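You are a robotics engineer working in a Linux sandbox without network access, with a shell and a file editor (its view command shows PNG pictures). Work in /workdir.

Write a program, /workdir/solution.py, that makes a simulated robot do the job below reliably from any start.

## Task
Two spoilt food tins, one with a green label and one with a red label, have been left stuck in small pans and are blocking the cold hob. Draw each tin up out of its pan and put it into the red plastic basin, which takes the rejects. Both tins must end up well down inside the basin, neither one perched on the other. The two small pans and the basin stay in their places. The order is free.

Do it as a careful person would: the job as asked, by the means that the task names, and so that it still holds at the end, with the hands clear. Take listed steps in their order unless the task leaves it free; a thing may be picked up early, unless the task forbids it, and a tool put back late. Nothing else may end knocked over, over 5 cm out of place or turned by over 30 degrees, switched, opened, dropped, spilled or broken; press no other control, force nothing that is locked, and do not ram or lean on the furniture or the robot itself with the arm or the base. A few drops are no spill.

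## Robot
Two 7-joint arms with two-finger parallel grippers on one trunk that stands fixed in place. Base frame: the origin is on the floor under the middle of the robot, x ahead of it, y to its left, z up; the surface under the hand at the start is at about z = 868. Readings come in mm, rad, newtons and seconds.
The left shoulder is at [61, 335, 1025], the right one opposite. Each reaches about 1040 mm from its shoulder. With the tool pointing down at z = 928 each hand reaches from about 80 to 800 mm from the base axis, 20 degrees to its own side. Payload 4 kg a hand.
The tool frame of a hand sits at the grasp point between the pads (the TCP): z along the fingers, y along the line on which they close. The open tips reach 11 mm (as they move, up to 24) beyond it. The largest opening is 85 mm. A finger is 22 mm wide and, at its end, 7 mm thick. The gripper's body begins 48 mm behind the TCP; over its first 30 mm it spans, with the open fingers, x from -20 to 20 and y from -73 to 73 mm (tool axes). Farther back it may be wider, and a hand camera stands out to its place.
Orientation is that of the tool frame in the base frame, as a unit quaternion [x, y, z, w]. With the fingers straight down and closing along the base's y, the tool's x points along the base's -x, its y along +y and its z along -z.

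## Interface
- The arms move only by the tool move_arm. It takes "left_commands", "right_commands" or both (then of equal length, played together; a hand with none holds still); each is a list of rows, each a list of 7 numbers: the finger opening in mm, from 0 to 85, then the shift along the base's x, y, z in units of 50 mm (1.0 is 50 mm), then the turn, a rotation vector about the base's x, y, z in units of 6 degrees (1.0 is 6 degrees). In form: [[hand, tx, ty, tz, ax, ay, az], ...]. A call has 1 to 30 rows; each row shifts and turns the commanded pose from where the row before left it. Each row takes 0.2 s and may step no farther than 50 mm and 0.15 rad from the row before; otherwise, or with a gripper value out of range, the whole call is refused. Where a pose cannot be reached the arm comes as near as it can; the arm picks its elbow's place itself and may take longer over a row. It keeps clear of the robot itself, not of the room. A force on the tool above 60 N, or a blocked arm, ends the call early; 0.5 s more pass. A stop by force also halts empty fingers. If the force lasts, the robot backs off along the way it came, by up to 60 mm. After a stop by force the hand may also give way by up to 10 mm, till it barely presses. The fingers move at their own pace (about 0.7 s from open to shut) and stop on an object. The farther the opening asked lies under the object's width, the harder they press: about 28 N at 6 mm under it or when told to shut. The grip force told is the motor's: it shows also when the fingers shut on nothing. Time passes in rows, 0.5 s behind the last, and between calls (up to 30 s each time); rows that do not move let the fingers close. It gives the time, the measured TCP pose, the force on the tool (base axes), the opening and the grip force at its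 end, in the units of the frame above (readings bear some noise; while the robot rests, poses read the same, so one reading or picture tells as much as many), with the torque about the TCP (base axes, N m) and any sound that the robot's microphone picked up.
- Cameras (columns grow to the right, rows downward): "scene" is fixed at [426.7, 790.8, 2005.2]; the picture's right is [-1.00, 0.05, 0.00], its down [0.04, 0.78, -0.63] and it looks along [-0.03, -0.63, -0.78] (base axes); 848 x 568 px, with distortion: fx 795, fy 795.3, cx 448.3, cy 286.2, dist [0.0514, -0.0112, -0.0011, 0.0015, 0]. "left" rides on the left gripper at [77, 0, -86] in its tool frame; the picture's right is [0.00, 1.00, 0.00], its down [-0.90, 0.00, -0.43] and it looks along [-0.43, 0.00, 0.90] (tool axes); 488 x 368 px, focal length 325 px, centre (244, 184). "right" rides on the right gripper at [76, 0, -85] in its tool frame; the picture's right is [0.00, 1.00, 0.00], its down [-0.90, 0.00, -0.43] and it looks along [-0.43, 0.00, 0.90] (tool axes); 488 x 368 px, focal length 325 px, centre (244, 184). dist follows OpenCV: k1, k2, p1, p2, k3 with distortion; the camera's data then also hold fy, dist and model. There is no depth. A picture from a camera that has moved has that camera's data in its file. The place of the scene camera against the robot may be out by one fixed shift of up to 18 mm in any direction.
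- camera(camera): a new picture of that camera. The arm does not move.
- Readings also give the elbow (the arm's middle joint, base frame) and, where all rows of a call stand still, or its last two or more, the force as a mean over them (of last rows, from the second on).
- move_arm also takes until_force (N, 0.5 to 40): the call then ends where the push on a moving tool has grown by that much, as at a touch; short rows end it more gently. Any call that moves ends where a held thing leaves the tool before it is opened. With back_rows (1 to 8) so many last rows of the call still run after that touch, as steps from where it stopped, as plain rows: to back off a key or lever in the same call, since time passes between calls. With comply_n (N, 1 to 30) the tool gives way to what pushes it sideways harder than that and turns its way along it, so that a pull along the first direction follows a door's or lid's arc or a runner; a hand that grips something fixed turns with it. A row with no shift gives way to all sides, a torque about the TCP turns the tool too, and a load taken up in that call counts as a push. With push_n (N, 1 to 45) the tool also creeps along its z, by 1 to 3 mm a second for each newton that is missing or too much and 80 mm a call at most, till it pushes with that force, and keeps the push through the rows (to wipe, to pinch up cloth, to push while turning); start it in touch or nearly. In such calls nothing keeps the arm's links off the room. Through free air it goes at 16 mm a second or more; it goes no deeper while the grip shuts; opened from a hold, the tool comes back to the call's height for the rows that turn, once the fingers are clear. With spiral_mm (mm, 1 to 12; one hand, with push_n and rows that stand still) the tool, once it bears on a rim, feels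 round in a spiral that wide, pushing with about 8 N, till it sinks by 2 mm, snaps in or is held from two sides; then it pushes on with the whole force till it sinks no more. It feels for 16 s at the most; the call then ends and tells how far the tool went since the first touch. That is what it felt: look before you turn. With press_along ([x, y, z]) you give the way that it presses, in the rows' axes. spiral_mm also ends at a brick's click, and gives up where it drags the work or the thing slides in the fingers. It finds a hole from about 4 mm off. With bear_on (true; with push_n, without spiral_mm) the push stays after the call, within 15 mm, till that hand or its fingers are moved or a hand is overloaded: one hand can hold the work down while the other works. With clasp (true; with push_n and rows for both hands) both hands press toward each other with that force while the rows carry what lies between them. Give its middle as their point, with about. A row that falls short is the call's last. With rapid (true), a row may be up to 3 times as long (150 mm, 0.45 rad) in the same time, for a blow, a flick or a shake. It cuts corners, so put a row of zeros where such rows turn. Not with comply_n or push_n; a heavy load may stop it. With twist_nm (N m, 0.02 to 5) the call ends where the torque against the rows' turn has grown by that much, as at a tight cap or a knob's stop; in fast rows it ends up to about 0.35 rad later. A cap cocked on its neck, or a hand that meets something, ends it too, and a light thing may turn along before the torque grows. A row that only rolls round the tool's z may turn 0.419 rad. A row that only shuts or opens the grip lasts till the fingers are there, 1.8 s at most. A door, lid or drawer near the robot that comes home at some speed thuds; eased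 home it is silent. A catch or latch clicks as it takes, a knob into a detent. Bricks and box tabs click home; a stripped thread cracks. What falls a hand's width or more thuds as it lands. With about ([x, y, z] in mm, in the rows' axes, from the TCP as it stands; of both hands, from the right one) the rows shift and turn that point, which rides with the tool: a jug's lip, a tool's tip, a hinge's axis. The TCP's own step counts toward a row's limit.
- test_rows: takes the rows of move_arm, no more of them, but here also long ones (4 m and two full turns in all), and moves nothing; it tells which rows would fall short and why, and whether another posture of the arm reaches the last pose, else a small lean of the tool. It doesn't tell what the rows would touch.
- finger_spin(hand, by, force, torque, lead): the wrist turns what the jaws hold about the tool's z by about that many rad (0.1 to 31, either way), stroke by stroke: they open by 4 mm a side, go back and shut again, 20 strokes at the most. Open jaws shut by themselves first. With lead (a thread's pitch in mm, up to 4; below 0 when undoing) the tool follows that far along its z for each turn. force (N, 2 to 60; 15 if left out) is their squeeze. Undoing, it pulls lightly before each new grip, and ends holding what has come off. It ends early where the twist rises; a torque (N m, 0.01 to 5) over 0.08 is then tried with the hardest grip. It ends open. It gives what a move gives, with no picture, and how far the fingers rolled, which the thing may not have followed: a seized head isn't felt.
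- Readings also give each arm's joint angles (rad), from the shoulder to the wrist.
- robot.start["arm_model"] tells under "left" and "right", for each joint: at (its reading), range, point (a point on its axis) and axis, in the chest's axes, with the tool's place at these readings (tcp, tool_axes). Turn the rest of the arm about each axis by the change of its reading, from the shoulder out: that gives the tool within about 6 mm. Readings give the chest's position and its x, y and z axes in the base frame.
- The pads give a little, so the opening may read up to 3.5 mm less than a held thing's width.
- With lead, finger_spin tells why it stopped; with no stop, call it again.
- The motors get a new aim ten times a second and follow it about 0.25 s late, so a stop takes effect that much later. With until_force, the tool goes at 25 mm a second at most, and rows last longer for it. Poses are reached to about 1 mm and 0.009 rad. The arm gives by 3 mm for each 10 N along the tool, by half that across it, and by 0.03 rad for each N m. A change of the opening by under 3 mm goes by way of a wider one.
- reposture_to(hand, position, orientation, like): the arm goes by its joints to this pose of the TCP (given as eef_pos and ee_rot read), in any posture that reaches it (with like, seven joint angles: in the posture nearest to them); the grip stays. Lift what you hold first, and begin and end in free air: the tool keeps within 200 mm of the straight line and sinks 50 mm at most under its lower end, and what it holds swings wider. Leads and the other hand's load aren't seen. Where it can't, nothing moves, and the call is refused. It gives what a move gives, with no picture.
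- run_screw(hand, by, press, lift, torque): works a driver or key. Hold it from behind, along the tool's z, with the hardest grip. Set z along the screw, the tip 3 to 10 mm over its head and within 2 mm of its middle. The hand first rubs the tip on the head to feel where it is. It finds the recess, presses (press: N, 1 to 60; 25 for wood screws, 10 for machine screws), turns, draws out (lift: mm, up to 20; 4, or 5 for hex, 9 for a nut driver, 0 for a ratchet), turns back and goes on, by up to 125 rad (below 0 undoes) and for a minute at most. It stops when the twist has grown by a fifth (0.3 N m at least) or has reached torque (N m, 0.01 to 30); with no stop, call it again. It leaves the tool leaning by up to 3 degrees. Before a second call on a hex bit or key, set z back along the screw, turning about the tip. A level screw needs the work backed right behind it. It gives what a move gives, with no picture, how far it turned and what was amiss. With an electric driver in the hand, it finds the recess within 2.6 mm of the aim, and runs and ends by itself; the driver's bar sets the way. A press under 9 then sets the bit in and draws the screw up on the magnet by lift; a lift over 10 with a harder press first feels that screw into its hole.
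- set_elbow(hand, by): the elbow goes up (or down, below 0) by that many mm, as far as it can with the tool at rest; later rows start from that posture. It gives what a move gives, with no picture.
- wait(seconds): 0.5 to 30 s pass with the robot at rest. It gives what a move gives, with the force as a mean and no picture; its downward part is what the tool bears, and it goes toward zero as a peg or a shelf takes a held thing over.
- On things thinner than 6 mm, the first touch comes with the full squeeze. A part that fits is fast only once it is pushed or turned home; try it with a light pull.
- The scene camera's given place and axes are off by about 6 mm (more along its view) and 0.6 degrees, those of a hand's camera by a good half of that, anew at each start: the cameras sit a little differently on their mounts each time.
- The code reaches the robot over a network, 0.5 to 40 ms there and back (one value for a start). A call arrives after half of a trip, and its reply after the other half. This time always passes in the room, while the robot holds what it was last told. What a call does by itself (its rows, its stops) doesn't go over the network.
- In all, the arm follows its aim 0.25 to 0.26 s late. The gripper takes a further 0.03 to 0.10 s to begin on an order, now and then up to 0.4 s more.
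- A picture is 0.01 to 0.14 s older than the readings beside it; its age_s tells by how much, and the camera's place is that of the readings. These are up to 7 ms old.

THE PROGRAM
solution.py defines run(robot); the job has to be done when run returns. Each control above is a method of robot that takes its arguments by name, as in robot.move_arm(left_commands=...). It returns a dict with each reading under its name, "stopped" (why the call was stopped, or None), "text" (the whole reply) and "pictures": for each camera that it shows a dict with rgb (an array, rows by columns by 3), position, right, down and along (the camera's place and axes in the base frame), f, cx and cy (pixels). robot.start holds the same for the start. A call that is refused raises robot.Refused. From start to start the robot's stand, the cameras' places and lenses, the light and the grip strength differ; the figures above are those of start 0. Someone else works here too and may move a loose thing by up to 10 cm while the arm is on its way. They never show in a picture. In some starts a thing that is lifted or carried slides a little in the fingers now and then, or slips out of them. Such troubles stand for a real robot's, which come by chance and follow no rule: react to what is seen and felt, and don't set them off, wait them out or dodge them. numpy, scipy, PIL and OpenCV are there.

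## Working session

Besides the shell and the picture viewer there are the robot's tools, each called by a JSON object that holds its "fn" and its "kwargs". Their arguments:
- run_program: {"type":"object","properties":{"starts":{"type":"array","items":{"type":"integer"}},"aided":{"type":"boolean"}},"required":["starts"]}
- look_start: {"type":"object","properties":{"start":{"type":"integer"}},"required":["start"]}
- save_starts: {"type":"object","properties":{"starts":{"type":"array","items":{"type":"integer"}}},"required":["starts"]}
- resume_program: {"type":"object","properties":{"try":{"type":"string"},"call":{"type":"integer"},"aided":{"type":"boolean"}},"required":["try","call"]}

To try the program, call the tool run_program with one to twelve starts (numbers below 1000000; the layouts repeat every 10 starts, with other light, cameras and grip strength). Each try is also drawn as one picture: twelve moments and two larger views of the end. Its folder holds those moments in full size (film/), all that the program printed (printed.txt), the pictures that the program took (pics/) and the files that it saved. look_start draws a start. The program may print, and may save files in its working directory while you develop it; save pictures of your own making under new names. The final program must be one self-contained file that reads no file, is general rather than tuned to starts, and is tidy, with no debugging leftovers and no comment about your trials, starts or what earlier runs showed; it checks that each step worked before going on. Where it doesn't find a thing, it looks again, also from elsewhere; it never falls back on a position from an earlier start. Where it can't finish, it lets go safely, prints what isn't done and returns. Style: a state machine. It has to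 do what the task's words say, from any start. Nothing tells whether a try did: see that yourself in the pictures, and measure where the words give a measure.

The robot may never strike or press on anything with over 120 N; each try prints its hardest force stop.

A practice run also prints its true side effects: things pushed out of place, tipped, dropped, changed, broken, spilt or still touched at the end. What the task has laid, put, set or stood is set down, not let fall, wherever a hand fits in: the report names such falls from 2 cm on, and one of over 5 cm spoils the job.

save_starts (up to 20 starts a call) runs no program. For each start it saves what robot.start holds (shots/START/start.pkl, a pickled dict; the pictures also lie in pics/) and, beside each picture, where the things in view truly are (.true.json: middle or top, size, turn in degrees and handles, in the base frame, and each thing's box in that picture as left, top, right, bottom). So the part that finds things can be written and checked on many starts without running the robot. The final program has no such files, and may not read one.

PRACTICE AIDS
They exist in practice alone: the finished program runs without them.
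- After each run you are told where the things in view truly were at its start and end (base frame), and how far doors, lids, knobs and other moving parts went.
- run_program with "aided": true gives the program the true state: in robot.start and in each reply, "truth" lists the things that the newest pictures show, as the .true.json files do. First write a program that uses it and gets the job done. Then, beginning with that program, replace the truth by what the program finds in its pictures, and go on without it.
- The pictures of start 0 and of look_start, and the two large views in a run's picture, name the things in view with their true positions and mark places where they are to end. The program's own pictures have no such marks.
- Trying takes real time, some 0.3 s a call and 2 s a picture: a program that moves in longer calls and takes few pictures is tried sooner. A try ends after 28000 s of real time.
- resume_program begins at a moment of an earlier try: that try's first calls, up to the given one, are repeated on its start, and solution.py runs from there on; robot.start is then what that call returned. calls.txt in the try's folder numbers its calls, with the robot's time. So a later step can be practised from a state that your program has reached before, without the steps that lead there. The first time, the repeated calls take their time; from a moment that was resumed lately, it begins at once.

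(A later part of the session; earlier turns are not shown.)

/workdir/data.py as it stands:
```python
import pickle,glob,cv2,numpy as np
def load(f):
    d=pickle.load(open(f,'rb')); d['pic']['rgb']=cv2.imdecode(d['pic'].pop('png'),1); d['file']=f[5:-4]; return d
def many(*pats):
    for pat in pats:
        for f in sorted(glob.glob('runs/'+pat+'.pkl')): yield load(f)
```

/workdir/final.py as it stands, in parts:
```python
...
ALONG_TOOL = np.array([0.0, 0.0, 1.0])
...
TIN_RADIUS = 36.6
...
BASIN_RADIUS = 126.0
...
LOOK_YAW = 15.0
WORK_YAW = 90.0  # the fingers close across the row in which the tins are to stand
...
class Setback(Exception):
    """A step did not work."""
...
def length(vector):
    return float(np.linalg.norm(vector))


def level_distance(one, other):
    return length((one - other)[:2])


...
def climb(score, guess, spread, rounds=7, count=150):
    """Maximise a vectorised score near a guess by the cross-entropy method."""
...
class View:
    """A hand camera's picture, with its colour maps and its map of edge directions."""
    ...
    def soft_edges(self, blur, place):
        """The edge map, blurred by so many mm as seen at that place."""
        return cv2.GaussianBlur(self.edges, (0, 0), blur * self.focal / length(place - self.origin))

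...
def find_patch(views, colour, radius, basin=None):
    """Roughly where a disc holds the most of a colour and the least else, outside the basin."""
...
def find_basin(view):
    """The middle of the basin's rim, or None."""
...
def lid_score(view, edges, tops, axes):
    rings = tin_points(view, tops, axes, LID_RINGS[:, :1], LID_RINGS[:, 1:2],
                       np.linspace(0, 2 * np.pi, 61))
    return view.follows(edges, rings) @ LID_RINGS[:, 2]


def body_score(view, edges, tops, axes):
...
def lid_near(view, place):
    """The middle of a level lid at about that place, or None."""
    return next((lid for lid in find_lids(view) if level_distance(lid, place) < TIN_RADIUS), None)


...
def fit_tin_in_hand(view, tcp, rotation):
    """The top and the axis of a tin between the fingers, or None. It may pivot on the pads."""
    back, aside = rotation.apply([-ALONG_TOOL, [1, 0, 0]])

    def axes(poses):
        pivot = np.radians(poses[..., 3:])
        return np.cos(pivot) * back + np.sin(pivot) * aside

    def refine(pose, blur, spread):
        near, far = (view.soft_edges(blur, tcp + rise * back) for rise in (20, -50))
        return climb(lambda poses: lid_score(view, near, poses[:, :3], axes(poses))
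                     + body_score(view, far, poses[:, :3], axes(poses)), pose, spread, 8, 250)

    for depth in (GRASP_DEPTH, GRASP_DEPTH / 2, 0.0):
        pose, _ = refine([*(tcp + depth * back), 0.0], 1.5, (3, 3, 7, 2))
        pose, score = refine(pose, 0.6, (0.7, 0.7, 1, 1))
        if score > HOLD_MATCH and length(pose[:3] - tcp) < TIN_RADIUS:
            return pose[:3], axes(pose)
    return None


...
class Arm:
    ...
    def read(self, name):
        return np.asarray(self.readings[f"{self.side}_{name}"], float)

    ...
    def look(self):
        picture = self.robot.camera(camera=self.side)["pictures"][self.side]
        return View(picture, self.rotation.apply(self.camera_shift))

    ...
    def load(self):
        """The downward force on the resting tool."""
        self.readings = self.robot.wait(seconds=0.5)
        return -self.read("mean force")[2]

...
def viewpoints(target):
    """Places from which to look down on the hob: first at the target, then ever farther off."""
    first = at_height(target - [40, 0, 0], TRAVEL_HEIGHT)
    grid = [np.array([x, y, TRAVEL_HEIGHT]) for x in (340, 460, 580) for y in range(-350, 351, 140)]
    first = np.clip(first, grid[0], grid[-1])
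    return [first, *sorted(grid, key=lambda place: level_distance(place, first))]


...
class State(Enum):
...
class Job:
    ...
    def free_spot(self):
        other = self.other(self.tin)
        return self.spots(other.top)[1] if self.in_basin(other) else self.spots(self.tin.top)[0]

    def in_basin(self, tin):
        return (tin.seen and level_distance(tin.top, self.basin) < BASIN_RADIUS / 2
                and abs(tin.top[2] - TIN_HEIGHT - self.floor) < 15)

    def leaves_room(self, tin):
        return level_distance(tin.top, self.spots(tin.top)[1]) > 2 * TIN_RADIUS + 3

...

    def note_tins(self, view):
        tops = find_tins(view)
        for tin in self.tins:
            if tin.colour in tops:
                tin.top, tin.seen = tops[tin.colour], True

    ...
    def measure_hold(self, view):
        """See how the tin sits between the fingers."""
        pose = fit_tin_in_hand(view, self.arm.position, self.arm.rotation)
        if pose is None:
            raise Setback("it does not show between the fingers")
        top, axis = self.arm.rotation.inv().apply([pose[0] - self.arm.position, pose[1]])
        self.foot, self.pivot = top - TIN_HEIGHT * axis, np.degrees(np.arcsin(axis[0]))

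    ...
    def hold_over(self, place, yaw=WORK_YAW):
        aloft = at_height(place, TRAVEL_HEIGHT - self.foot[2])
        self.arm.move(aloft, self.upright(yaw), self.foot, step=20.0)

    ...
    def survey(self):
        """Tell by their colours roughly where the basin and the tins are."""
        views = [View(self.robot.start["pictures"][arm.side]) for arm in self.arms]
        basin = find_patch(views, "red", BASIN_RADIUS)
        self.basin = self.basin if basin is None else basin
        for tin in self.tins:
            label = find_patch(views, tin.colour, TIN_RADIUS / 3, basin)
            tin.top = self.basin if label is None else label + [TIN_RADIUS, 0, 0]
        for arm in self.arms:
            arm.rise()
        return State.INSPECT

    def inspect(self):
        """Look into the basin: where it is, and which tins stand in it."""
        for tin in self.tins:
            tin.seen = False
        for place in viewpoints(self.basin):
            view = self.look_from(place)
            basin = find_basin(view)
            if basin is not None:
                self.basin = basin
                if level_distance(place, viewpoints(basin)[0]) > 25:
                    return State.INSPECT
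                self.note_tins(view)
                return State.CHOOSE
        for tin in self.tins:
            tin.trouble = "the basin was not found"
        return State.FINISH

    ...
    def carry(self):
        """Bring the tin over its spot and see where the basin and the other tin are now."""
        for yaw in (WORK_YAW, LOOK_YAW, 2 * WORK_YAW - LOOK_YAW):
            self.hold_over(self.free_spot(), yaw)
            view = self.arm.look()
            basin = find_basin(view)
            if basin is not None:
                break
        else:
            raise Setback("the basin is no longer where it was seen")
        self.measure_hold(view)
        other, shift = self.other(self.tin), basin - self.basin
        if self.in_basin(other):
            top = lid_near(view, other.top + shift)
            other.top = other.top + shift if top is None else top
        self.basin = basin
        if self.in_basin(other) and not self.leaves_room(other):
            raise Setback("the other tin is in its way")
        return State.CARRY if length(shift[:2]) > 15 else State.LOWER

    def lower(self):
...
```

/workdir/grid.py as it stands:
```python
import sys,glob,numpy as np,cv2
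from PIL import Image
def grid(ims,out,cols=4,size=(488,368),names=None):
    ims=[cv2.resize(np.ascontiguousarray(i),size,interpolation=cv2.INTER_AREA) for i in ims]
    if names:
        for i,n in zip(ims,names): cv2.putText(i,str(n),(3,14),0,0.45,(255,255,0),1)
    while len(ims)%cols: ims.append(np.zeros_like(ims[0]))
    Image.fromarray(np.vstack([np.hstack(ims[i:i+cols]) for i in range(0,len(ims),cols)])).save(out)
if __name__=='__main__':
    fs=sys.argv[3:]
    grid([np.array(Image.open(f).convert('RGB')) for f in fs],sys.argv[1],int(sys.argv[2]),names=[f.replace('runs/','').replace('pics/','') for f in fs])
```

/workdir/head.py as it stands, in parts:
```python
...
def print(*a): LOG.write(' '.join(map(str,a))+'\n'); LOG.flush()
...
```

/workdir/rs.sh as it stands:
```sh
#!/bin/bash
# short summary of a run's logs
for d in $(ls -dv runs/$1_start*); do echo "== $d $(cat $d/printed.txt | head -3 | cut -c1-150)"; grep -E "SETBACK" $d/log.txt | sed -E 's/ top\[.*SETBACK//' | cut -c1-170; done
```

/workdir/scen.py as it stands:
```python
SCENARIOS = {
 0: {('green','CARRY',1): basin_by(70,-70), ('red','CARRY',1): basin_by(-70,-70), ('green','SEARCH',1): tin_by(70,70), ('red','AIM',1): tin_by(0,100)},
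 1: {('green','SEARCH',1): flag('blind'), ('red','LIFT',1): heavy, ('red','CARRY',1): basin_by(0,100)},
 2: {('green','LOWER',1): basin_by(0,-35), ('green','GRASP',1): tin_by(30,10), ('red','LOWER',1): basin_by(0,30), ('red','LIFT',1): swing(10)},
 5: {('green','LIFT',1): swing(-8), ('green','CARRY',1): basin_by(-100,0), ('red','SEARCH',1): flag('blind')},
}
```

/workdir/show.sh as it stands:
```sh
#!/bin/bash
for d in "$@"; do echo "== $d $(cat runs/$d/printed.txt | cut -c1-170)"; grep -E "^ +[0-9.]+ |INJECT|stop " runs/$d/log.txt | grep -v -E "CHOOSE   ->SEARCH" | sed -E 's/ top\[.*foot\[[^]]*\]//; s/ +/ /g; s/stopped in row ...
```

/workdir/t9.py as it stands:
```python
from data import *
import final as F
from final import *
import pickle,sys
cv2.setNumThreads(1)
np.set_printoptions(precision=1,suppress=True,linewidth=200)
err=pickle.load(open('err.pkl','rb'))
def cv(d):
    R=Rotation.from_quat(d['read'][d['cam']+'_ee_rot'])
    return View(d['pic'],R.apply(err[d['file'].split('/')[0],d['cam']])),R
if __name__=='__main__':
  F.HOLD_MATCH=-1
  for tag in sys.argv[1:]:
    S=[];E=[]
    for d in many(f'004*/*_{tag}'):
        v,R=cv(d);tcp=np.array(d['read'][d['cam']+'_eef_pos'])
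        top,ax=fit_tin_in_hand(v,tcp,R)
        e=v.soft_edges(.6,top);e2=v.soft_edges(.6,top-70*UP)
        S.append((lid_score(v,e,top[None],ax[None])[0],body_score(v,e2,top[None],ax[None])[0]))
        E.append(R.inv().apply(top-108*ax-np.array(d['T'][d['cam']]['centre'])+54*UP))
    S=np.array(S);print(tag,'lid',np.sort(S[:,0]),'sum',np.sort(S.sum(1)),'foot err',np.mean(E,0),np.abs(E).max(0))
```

```bash
cd /workdir && cp final.py solution.py; ./show.sh 007_start0 007_start1 007_start2 007_start5
```

```text
== 007_start0 
 1.4 green left SURVEY ->INSPECT tcp[ 358.6 285.8 1131.1] w85.0 
 7.8 green left INSPECT ->CHOOSE tcp[ 479. 68.2 1127.9] w85.0 
 INJECT SEARCH
 12.1 green left SEARCH ->CALIBRATE tcp[ 459.6 351.2 1130.3] w85.0 
 21.2 green left CALIBRATE->AIM tcp[ 432.2 278.2 1082.1] w85.0 shift[ 2.2 0.7 -1.2] 
 25.2 green left AIM ->GRASP tcp[ 427.7 283.3 1083.9] w85.0 
 30.4 green left GRASP ->LIFT tcp[ 427.3 283.4 1003.3] w74.2 
 33.4 green left LIFT ->CARRY tcp[ 427.3 283.1 1128.8] w74.2 
 INJECT CARRY
 40.4 green left CARRY ->CARRY tcp[ 591.7 43.1 1130.9] w74.2 
 43.5 green left CARRY ->LOWER tcp[ 522.5 110.6 1128. ] w74.2 
 stop [ 523. 114.5 1003.3] [ 0.3 -0.3 -2.6] [': the force on the tool changed by as much as was asked; the commanded pose now li']
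 52.2 green left LOWER ->RELEASE tcp[ 523. 114.5 1003.3] w74.2 
 55.3 green left RELEASE ->INSPECT tcp[ 522.3 113.8 1130.7] w85.1 
 57.8 green left INSPECT ->CHOOSE tcp[ 483. 72.4 1128.8] w85.1 
 64.7 red right SEARCH ->CALIBRATE tcp[ 384.1 -167.5 1131.5] w85.2 
 73.7 red right CALIBRATE->AIM tcp[ 428.7 -178.8 1076.2] w85.2 shift[ 0.5 -1.7 -7.2] 
 INJECT AIM
 76.2 red right AIM ->RECOVER tcp[ 428. -85.2 1082.5] w85.2 SETBACK it is no longer where it was seen
 79.6 red right RECOVER ->CHOOSE tcp[ 426.9 -85.5 1130.2] w85.2 
 82.2 red right SEARCH ->AIM tcp[ 390.2 -85.7 1130.4] w85.2 
 88.7 red right AIM ->GRASP tcp[ 428. -185.7 1080.6] w85.2 
 94.1 red right GRASP ->LIFT tcp[ 428. -186. 999.4] w73.7 
 97.0 red right LIFT ->CARRY tcp[ 428.7 -186.1 1130. ] w73.7 
 INJECT CARRY
 107.3 red right CARRY ->RECOVER tcp[ 449.8 -39.5 1129.8] w73.7 SETBACK the basin is no longer where it was seen
 108.3 red right RECOVER ->CARRY tcp[ 449.7 -39.5 1130. ] w73.7 
 118.4 red right CARRY ->RECOVER tcp[ 452.2 -40. 1128.7] w73.7 SETBACK the basin is no longer where it was seen
 119.5 red right RECOVER ->CARRY tcp[ 452.3 -40. 1130.8] w73.7 
 129.5 red right CARRY ->RECOVER tcp[ 451.4 -42.1 1130.4] w73.7 SETBACK the basin is no longer where it was seen
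 130.6 red right RECOVER ->PUT_BACK tcp[ 451.8 -42.3 1130.7] w73.7 
 stop [ 428.5 -185.2 999.4] [ 0.5 0.3 -2.7] [': the force on the tool changed by as much as was asked; the commanded pose now l']
 141.3 red right PUT_BACK ->RELEASE tcp[ 428.5 -185.2 999.4] w73.7 
 144.4 red right RELEASE ->INSPECT tcp[ 430. -185.4 1131.1] w85.1 
 151.4 red left INSPECT ->INSPECT tcp[ 410.7 0.6 1131.7] w85.1 
 153.8 red left INSPECT ->CHOOSE tcp[ 477.3 65. 1129.7] w85.1 
 163.1 red right SEARCH ->AIM tcp[ 486.1 -88.5 1129.6] w85.1 
 170.3 red right AIM ->GRASP tcp[ 432.8 -183. 1083.4] w85.1 
 175.5 red right GRASP ->LIFT tcp[ 429.9 -185.2 1002. ] w74.0 
 178.4 red right LIFT ->CARRY tcp[ 430. -185.9 1128.3] w74.0 
 181.8 red right CARRY ->LOWER tcp[ 519.7 29.8 1131.3] w74.0 
 stop [ 523.4 27.6 1001.9] [-0.3 -0.7 -1.4] [': the force on the tool changed by as much as was asked; the commanded pose now l']
 192.2 red right LOWER ->RELEASE tcp[ 523.4 27.6 1001.9] w74.0 
 195.3 red right RELEASE ->INSPECT tcp[ 522.8 25.8 1129.1] w85.3 
 203.0 red left INSPECT ->CHOOSE tcp[ 480.6 67.8 1131.8] w85.1 
 203.0 red left CHOOSE ->FINISH tcp[ 480.6 67.8 1131.8] w85.1 
 208.8 red left FINISH ->DONE tcp[ 319.9 331.8 1129. ] w85.1 
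== 007_start1 Not done: the green tin is not down in the basin (it was not found standing anywhere on the hob).
 1.1 green left SURVEY ->INSPECT tcp[ 320.5 194.3 1130.7] w85.3 
 8.1 green left INSPECT ->CHOOSE tcp[ 531.6 18.7 1128.1] w85.3 
 INJECT SEARCH
 82.9 green right SEARCH ->GIVE_UP tcp[ 580.8 -350.2 1128. ] w85.4 SETBACK it was not found standing anywhere on the hob
 82.9 green right GIVE_UP ->RECOVER tcp[ 580.8 -350.2 1128. ] w85.4 
 86.4 green right RECOVER ->CHOOSE tcp[ 580.4 -350.2 1130.6] w85.4 
 88.3 red right SEARCH ->CALIBRATE tcp[ 435.7 -226.1 1131.6] w85.4 
 97.2 red right CALIBRATE->AIM tcp[ 471.2 -226.3 1087.5] w85.4 shift[-5.3 -1.9 4.8] 
 101.4 red right AIM ->GRASP tcp[ 477.5 -235.4 1082.9] w85.4 
 106.7 red right GRASP ->LIFT tcp[ 480.8 -235.2 1000.1] w73.9 
 INJECT LIFT
 109.7 red right LIFT ->PUT_BACK tcp[ 479.2 -236.3 1131.2] w73.9 SETBACK the pan came up with it
 stop [ 481.6 -237.3 1000.3] [ 0.9 -0.6 -2.7] [': the force on the tool changed by as much as was asked; the commanded pose now l'
 118.6 red right PUT_BACK ->RELEASE tcp[ 481.6 -237.3 1000.3] w73.9 
 121.7 red right RELEASE ->INSPECT tcp[ 481.8 -236.1 1131.2] w85.3 
 128.1 red left INSPECT ->CHOOSE tcp[ 525.9 17.7 1129.6] w85.3 
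 136.3 red right SEARCH ->AIM tcp[ 438.7 -236.8 1129.8] w85.3 
 142.4 red right AIM ->GRASP tcp[ 480.5 -236.1 1084.7] w85.3 
 147.4 red right GRASP ->LIFT tcp[ 481.1 -237.4 1008.6] w73.9 
 150.4 red right LIFT ->CARRY tcp[ 482.1 -236.5 1128.5] w73.9 
 INJECT CARRY
 154.5 red right CARRY ->CARRY tcp[ 554.6 71. 1129.6] w73.9 
 156.9 red right CARRY ->LOWER tcp[ 570.8 -18.3 1129.3] w73.9 
 stop [ 571.7 -23.7 1008.5] [ 0.1 -0.4 -2.9] [': the force on the tool changed by as much as was asked; the commanded pose now l']
 165.4 red right LOWER ->RELEASE tcp[ 571.7 -23.7 1008.5] w73.9 
 168.5 red right RELEASE ->INSPECT tcp[ 572.3 -22.6 1130.8] w85.3 
 176.6 red left INSPECT ->CHOOSE tcp[ 532. 19.5 1129.7] w85.3 
 176.6 red left CHOOSE ->FINISH tcp[ 532. 19.5 1129.7] w85.3 
 183.0 red left FINISH ->DONE tcp[ 318.4 330.3 1131.4] w85.3 
== 007_start2 
 1.4 green left SURVEY ->INSPECT tcp[ 328.8 182.2 1130.8] w85.6 
 7.7 green left INSPECT ->CHOOSE tcp[ 483.6 17.1 1129.8] w85.6 
 11.6 green left SEARCH ->CALIBRATE tcp[ 387.8 233.8 1129.5] w85.6 
 20.1 green left CALIBRATE->AIM tcp[ 426.9 225. 1090.6] w85.6 shift[-0.8 3. 6.5] 
 24.1 green left AIM ->GRASP tcp[ 427.8 233.3 1084. ] w85.6 
 INJECT GRASP
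 stop [ 458.1 243.3 1034.6] [0.5 0.9 1. ] [': the force on the tool changed by as much as was asked; the commanded pose now li']
 27.0 green left GRASP ->RECOVER tcp[ 457.5 242.1 1039.7] w85.6 SETBACK the fingers do not get down beside it
 29.7 green left RECOVER ->CHOOSE tcp[ 457.8 242.7 1129.6] w85.6 
 32.2 green left SEARCH ->AIM tcp[ 417.5 242.9 1130. ] w85.6 
 38.3 green left AIM ->GRASP tcp[ 427.9 231.8 1083.7] w85.6 
 43.6 green left GRASP ->LIFT tcp[ 428.4 232.9 1003.5] w73.9 
 46.6 green left LIFT ->CARRY tcp[ 429.2 234.5 1130.3] w73.9 
 49.7 green left CARRY ->LOWER tcp[ 521.7 55.1 1129.5] w73.9 
 INJECT LOWER
 stop [ 522.3 29.2 1003.6] [ 0.6 0.6 -3.4] [': the force on the tool changed by as much as was asked; the commanded pose now li']
 58.5 green left LOWER ->RELEASE tcp[ 522.3 29.2 1003.6] w73.9 
 61.6 green left RELEASE ->INSPECT tcp[ 522.3 29.1 1129.9] w85.2 
 68.3 green right INSPECT ->INSPECT tcp[ 482.8 -11.9 1129.7] w85.3 
 75.2 green left INSPECT ->CHOOSE tcp[ 483.2 21.6 1130.2] w85.2 
 77.7 green left SEARCH ->AIM tcp[ 481.8 29.7 1129.2] w85.2 
 83.8 green left AIM ->GRASP tcp[ 522.9 29.5 1086.2] w85.2 
 88.9 green left GRASP ->LIFT tcp[ 523.4 30.7 1003.5] w74.4 
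 91.9 green left LIFT ->CARRY tcp[ 523.8 30.2 1128.8] w74.4 
 93.2 green left CARRY ->LOWER tcp[ 520.2 62.4 1131.1] w74.4 
 stop [ 522.5 66.4 1003.7] [ 0.1 -0.6 -2.4] [': the force on the tool changed by as much as was asked; the commanded pose now li']
 101.6 green left LOWER ->RELEASE tcp[ 522.5 66.4 1003.7] w74.4 
 104.6 green left RELEASE ->INSPECT tcp[ 521.7 65.9 1130.8] w85.0 
 107.2 green left INSPECT ->CHOOSE tcp[ 483.2 22.2 1129. ] w85.0 
 114.9 red right SEARCH ->CALIBRATE tcp[ 394.3 -217.8 1130.3] w85.3 
 124.1 red right CALIBRATE->AIM tcp[ 431.3 -227.4 1079. ] w85.3 shift[ 3.5 -3.4 -5.1] 
 127.8 red right AIM ->GRASP tcp[ 428.8 -234.9 1082. ] w85.3 
 132.9 red right GRASP ->LIFT tcp[ 429.9 -236.4 1001.8] w73.8 
 INJECT LIFT
 140.5 red right LIFT ->CARRY tcp[ 429.9 -220.9 1130.1] w73.6 
 143.5 red right CARRY ->LOWER tcp[ 521.6 -22.8 1131.5] w73.6 
 INJECT LOWER
 stop [ 522.6 9.3 1111.2] [ 0.6 -0.5 -2.8] [': the force on the tool changed by as much as was asked; the commanded pose now l']
 148.4 red right LOWER ->RECOVER tcp[ 522.6 9.3 1111.2] w73.6 SETBACK it did not come to rest on the basin's floor
 149.3 red right RECOVER ->CARRY tcp[ 521.7 8.7 1129.6] w73.6 
 150.0 red right CARRY ->CARRY tcp[ 522.7 8.4 1133.1] w73.6 
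 153.1 red right CARRY ->LOWER tcp[ 521.4 -23.1 1131. ] w73.6 
 stop [ 521.6 -23.3 1005.8] [-0.8 0. -4. ] [': the force on the tool changed by as much as was asked; the commanded pose now l']
 163.3 red right LOWER ->RELEASE tcp[ 521.6 -23.3 1005.8] w73.6 
 166.3 red right RELEASE ->INSPECT tcp[ 521.3 -23.1 1130.4] w85.3 
 173.5 red left INSPECT ->CHOOSE tcp[ 483.3 17.4 1129.4] w85.0 
 173.5 red left CHOOSE ->FINISH tcp[ 483.3 17.4 1129.4] w85.0 
 178.7 red left FINISH ->DONE tcp[ 318.7 329.6 1130.1] w85.0 
== 007_start5 Not done: the red tin is not down in the basin (None).
 1.6 green left SURVEY ->INSPECT tcp[ 339.6 160.4 1128.8] w85.1 
 7.6 green left INSPECT ->CHOOSE tcp[ 479.8 13.4 1130.6] w85.1 
 11.4 green left SEARCH ->CALIBRATE tcp[ 381.2 231.9 1130.8] w85.1 
 20.1 green left CALIBRATE->AIM tcp[ 425.9 224.9 1082.6] w85.1 shift[-1.5 3. -1.4] 
 23.7 green left AIM ->GRASP tcp[ 427.3 233.3 1082.8] w85.1 
 29.1 green left GRASP ->LIFT tcp[ 427.5 233.2 1003.1] w74.0 
 INJECT LIFT
 36.1 green left LIFT ->CARRY tcp[ 427.5 245.2 1130. ] w74.0 
 INJECT CARRY
 46.5 green left CARRY ->CARRY tcp[ 419.8 57.1 1130. ] w74.0 
 49.6 green left CARRY ->LOWER tcp[ 518.6 61.5 1130.8] w74.0 
 stop [ 521. 64.2 1011.9] [ 0. 0.2 -2.8] [': the force on the tool changed by as much as was asked; the commanded pose now li']
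 57.9 green left LOWER ->RELEASE tcp[ 521. 64.2 1011.9] w74.0 
 60.7 green left RELEASE ->INSPECT tcp[ 520.8 63.9 1129.5] w85.0 
 63.2 green left INSPECT ->CHOOSE tcp[ 482.1 22.9 1131.4] w85.0 
 INJECT SEARCH
 148.2 red left SEARCH ->GIVE_UP tcp[ 581.5 350.8 1129.5] w85.0 SETBACK it was not found standing anywhere on the hob
 148.2 red left GIVE_UP ->RECOVER tcp[ 581.5 350.8 1129.5] w85.0 
 151.7 red left RECOVER ->CHOOSE tcp[ 581.4 350.3 1130.7] w85.0 
 151.7 red left CHOOSE ->FINISH tcp[ 581.4 350.3 1130.7] w85.0 
 154.9 red left FINISH ->DONE tcp[ 318.5 329.9 1129.3] w85.0 
```

```bash
cd /workdir && cat > rp.py <<'E'
# replay helpers on a try's own pictures
import json,glob,numpy as np,cv2
from PIL import Image
from scipy.spatial.transform import Rotation
np.set_printoptions(precision=1,suppress=True,linewidth=200); cv2.setNumThreads(1)
def pic(f):
    j=json.load(open(f[:-4]+'.json')); j['rgb']=np.array(Image.open(f).convert('RGB')); return j
E
cat runs/007_start2/pics/$(ls runs/007_start2/pics | grep right.json | tail -1) | head -c 700; echo; ls runs/007_start2/pics | tail -12 | tr '\n' ' '; grep -A14 "INJECT LIFT" runs/007_start2/log.txt | grep -v "stop\|load"| cut -c1-170;  grep -A8 "CARRY    ->CARRY" runs/007_start2/log.txt | grep -v "stop\|load"| cut -c1-170
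```

```text
{"position": [521.2, 38.9, 1228.0], "right": [1.0, 0.0065, 0.0002], "down": [0.0061, -0.9577, 0.2879], "along": [0.0021, -0.2879, -0.9577], "f": 325.4, "cx": 244.0, "cy": 184.0, "age_s": 0.054}
106_right.json 106_right.png 115_right.json 115_right.png 117_right.json 117_right.png 123_right.json 123_right.png 125_right.json 125_right.png 136_left.json 136_left.png    INJECT LIFT
        fit_tin_in_hand (array([ 430.1, -216.5, 1145.7]), array([-0. ,  0.2,  1. ])) ['3.45']
 140.5 red   right LIFT     ->CARRY     tcp[ 429.9 -220.9 1130.1] w73.6 top[ 429.3 -235.9 1021.6] basin[ 521.    19.8 1006.1] foot[-22.2   0.2  89.1]  
        find_basin [ 522.5   19.7 1001.6] ['0.40']
        fit_tin_in_hand (array([ 521.9,  -22.4, 1148. ]), array([0., 0., 1.])) ['3.17']
        find_lids [array([ 523.2,   63.8, 1023.7])] ['2.25', '0.61', '0.50', '0.50']
 143.5 red   right CARRY    ->LOWER     tcp[ 521.6  -22.8 1131.5] w73.6 top[ 429.3 -235.9 1021.6] basin[ 522.5   19.7 1001.6] foot[-22.2   0.3  88.7]  
   INJECT LOWER
 148.4 red   right LOWER    ->RECOVER   tcp[ 522.6    9.3 1111.2] w73.6 top[ 429.3 -235.9 1021.6] basin[ 522.5   49.7 1001.6] foot[-22.2   0.3  88.7]  SETBACK it did not 
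 149.3 red   right RECOVER  ->CARRY     tcp[ 521.7    8.7 1129.6] w73.6 top[ 429.3 -235.9 1021.6] basin[ 522.5   49.7 1001.6] foot[-22.2   0.3  88.7]  
        find_basin [ 522.5   19.8 1001.3] ['0.41']
        fit_tin_in_hand (array([ 523.4,    8.3, 1150.2]), array([ 0. , -0.1,  1. ])) ['3.31']
        find_lids [array([ 523.3,   64.5, 1022.5])] ['1.40', '0.49', '0.54', '0.56']
 150.0 red   right CARRY    ->CARRY     tcp[ 522.7    8.4 1133.1] w73.6 top[ 429.3 -235.9 1021.6] basin[ 522.5   19.8 1001.3] foot[-12.1   0.7  90.1]  
        find_basin [ 522.2   18.5 1001.7] ['0.36']
        fit_tin_in_hand (array([ 521.6,  -21.7, 1147.4]), array([0. , 0.1, 1. ])) ['3.15']
        find_lids [array([ 523. ,   63. , 1023.3])] ['2.14', '0.62', '0.38', '0.58']
 153.1 red   right CARRY    ->LOWER     tcp[ 521.4  -23.1 1131. ] w73.6 top[ 429.3 -235.9 1021.6] basin[ 522.2   18.5 1001.7] foot[-22.4   0.2  88.7]  
 163.3 red   right LOWER    ->RELEASE   tcp[ 521.6  -23.3 1005.8] w73.6 top[ 429.3 -235.9 1021.6] basin[ 522.2   18.5 1001.7] foot[-22.4   0.2  88.7]  
 166.3 red   right RELEASE  ->INSPECT   tcp[ 521.3  -23.1 1130.4] w85.3 top[ 522.   -23.6 1022.3] basin[ 522.2   18.5 1001.7] foot[-22.4   0.2  88.7]  
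        find_basin [ 520.6   19.8 1005.8] ['0.62']
```

```bash
cd /workdir && cat >> rp.py <<'E'
def tool_pose(j):
    r,d,a=(np.array(j[k]) for k in('right','down','along'))
    c,s=0.9026,0.4305
    R=Rotation.from_matrix(np.column_stack([-c*d-s*a,r,-s*d+c*a]))
    return np.array(j['position'])-R.apply([76.5,0,-85.5]),R
E
cat > t10.py <<'E'
from rp import *
from final import *
from grid import grid
fs=sorted(glob.glob('runs/007_start2/pics/*_right.png'))[-4:]
ims=[]
for f in fs:
    j=pic(f);tcp,R=tool_pose(j);v=View(j,R.apply([3.5,-3.4,-5.1]))
    back,aside=R.apply([-ALONG_TOOL,[1,0,0]])
    out=[]
    for pv in (6,8,9,10,11,12,13,14,15):
        ax=(np.cos(np.radians(pv))*back+np.sin(np.radians(pv))*aside)[None];p=tcp+18*ax[0]
        for blur,sp in((1.5,(2,2,4)),(.6,(.7,.7,1))):
            n,fa=v.soft_edges(blur,tcp+20*back),v.soft_edges(blur,tcp-50*back)
            p,s=climb(lambda P:lid_score(v,n,P,ax)+body_score(v,fa,P,ax),p,sp)
        out.append('%d:%.2f'%(pv,s))
    print(f,*out);ims.append(j['rgb'])
grid(ims,'v/a.png',4)
E
OMP_NUM_THREADS=1 python3 t10.py
```

```text
runs/007_start2/pics/115_right.png 6:2.71 8:3.56 9:3.64 10:3.55 11:3.31 12:3.38 13:3.39 14:3.45 15:3.37
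runs/007_start2/pics/117_right.png 6:2.58 8:3.23 9:3.31 10:3.30 11:3.14 12:3.10 13:3.12 14:3.17 15:3.11
runs/007_start2/pics/123_right.png 6:2.55 8:3.27 9:3.31 10:3.21 11:3.07 12:3.11 13:3.13 14:3.17 15:3.05
runs/007_start2/pics/125_right.png 6:2.63 8:3.30 9:3.31 10:3.22 11:3.02 12:3.07 13:3.10 14:3.15 15:3.03
```

View /workdir/v/a.png

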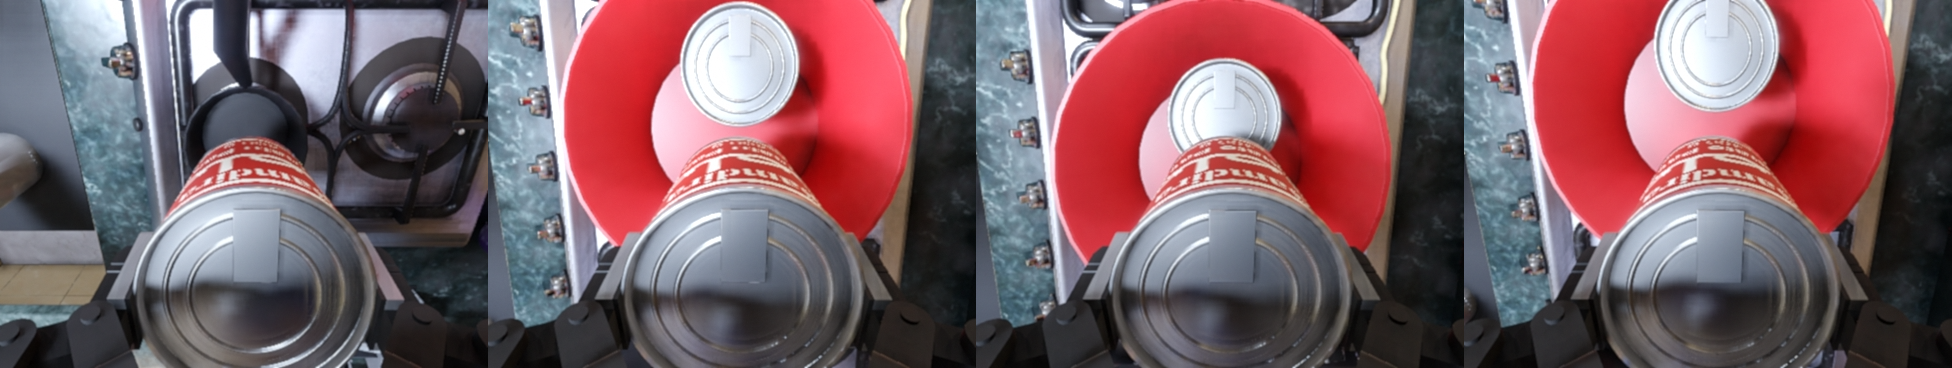

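```bash
cd /workdir && python3 - <<'E'
s=open('final.py').read()
def rep(a,b):
    global s
    assert s.count(a)==1,a
    s=s.replace(a,b)
rep("""        pose, _ = refine([*(tcp + depth * back), 0.0], 1.5, (3, 3, 7, 2))
        pose, score = refine(pose, 0.6, (0.7, 0.7, 1, 1))
""","""        pose, _ = refine([*(tcp + depth * back), 0.0], 1.5, (3, 3, 7, 3))
        pose, score = refine(pose, 0.6, (0.6, 0.6, 0.8, 3))
""")
rep("""body_score(view, far, poses[:, :3], axes(poses)), pose, spread, 8, 250)""","""body_score(view, far, poses[:, :3], axes(poses)), pose, spread, 8, 400)""")
rep('''        for yaw in (WORK_YAW, LOOK_YAW, 2 * WORK_YAW - LOOK_YAW):
            self.hold_over(self.free_spot(), yaw)
            view = self.arm.look()
            basin = find_basin(view)
            if basin is not None:
                break
        else:
            raise Setback("the basin is no longer where it was seen")
        self.measure_hold(view)
        other, shift = self.other(self.tin), basin - self.basin
        if self.in_basin(other):
            top = lid_near(view, other.top + shift)
            other.top = other.top + shift if top is None else top
        self.basin = basin
        if self.in_basin(other) and not self.leaves_room(other):
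            raise Setback("the other tin is in its way")
        return State.CARRY if length(shift[:2]) > 15 else State.LOWER
''','''        spot, other, views = self.free_spot(), self.other(self.tin), []
        for yaw in (WORK_YAW, LOOK_YAW, 2 * WORK_YAW - LOOK_YAW):
            self.hold_over(spot, yaw)
            views.append(self.arm.look())
            if self.note_basin(find_basin(views[-1])):
                break
        else:
            self.note_basin(find_patch(views, "red", BASIN_RADIUS))
            raise Setback("the basin is no longer where it was seen")
        if level_distance(spot, self.free_spot()) > 15:
            return State.CARRY
        self.measure_hold(views[-1])
        top = lid_near(views[-1], other.top) if self.in_basin(other) else None
        if top is not None and level_distance(top, self.free_spot()) < 2 * TIN_RADIUS:
            raise Setback("the other tin is in its way")
        return State.LOWER
''')
rep('''    def note_tins(self, view):
''','''    def note_basin(self, middle):
        """Take over a sighting of the basin, if there is one; the tins in it go along."""
        if middle is None:
            return False
        for tin in filter(self.in_basin, self.tins):
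            tin.top = tin.top + middle - self.basin
        self.basin = middle
        return True

    def note_tins(self, view):
''')
rep('''            basin = find_basin(view)
            if basin is not None:
                self.basin = basin
                if level_distance(place, viewpoints(basin)[0]) > 25:
''','''            if self.note_basin(find_basin(view)):
                if level_distance(place, viewpoints(self.basin)[0]) > 25:
''')
rep('''        self.basin = self.basin if basin is None else basin
''','''        self.note_basin(basin)
''')
open('final.py','w').write(s)
E
cat > t11.py <<'E'
from rp import *
from final import *
import time
for f in sorted(glob.glob('runs/007_start2/pics/*_right.png'))[-4:]:
    j=pic(f);tcp,R=tool_pose(j);v=View(j,R.apply([3.5,-3.4,-5.1]));t=time.time()
    top,ax=fit_tin_in_hand(v,tcp,R);print(np.degrees(np.arcsin(R.inv().apply(ax)[0])).round(1),round(time.time()-t,2))
E
OMP_NUM_THREADS=1 python3 t11.py; sed -i 's/F.HOLD_MATCH=-1/pass/' t9.py; (OMP_NUM_THREADS=1 python3 t9.py left_grip left_over > o1.txt & OMP_NUM_THREADS=1 python3 t9.py right_grip right_over >o2.txt; wait); cat o1.txt o2.txt | sed 's/lid.*sum//'
```

```text
9.1 0.34
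9.2 0.34
8.7 0.32
14.0 0.31
left_grip  [3.1 3.3 3.3 3.3 3.4 3.4 3.5 3.5 3.6 3.6 3.9] foot err [-0.1 -0.2  0.1] [1.1 0.9 0.6]
left_over  [3.3 3.5 3.5 3.6 3.6 3.7 3.8 3.8 3.8 4. ] foot err [1.3 0.2 0.7] [2.1 0.8 1. ]
right_grip  [2.7 2.8 2.8 2.8 2.9 3.  3.  3.2 3.2 3.2 3.2 3.3] foot err [ 0.9 -0.   0.8] [1.3 1.  1.7]
right_over  [2.6 2.7 2.8 2.8 2.8 2.9 2.9 3.  3.  3.1] foot err [ 0.1 -0.3  1.5] [2.1 1.4 2.5]
```

```bash
cd /workdir
cat final.py devwrap.py > solution.py
```

```text
(no output)
```

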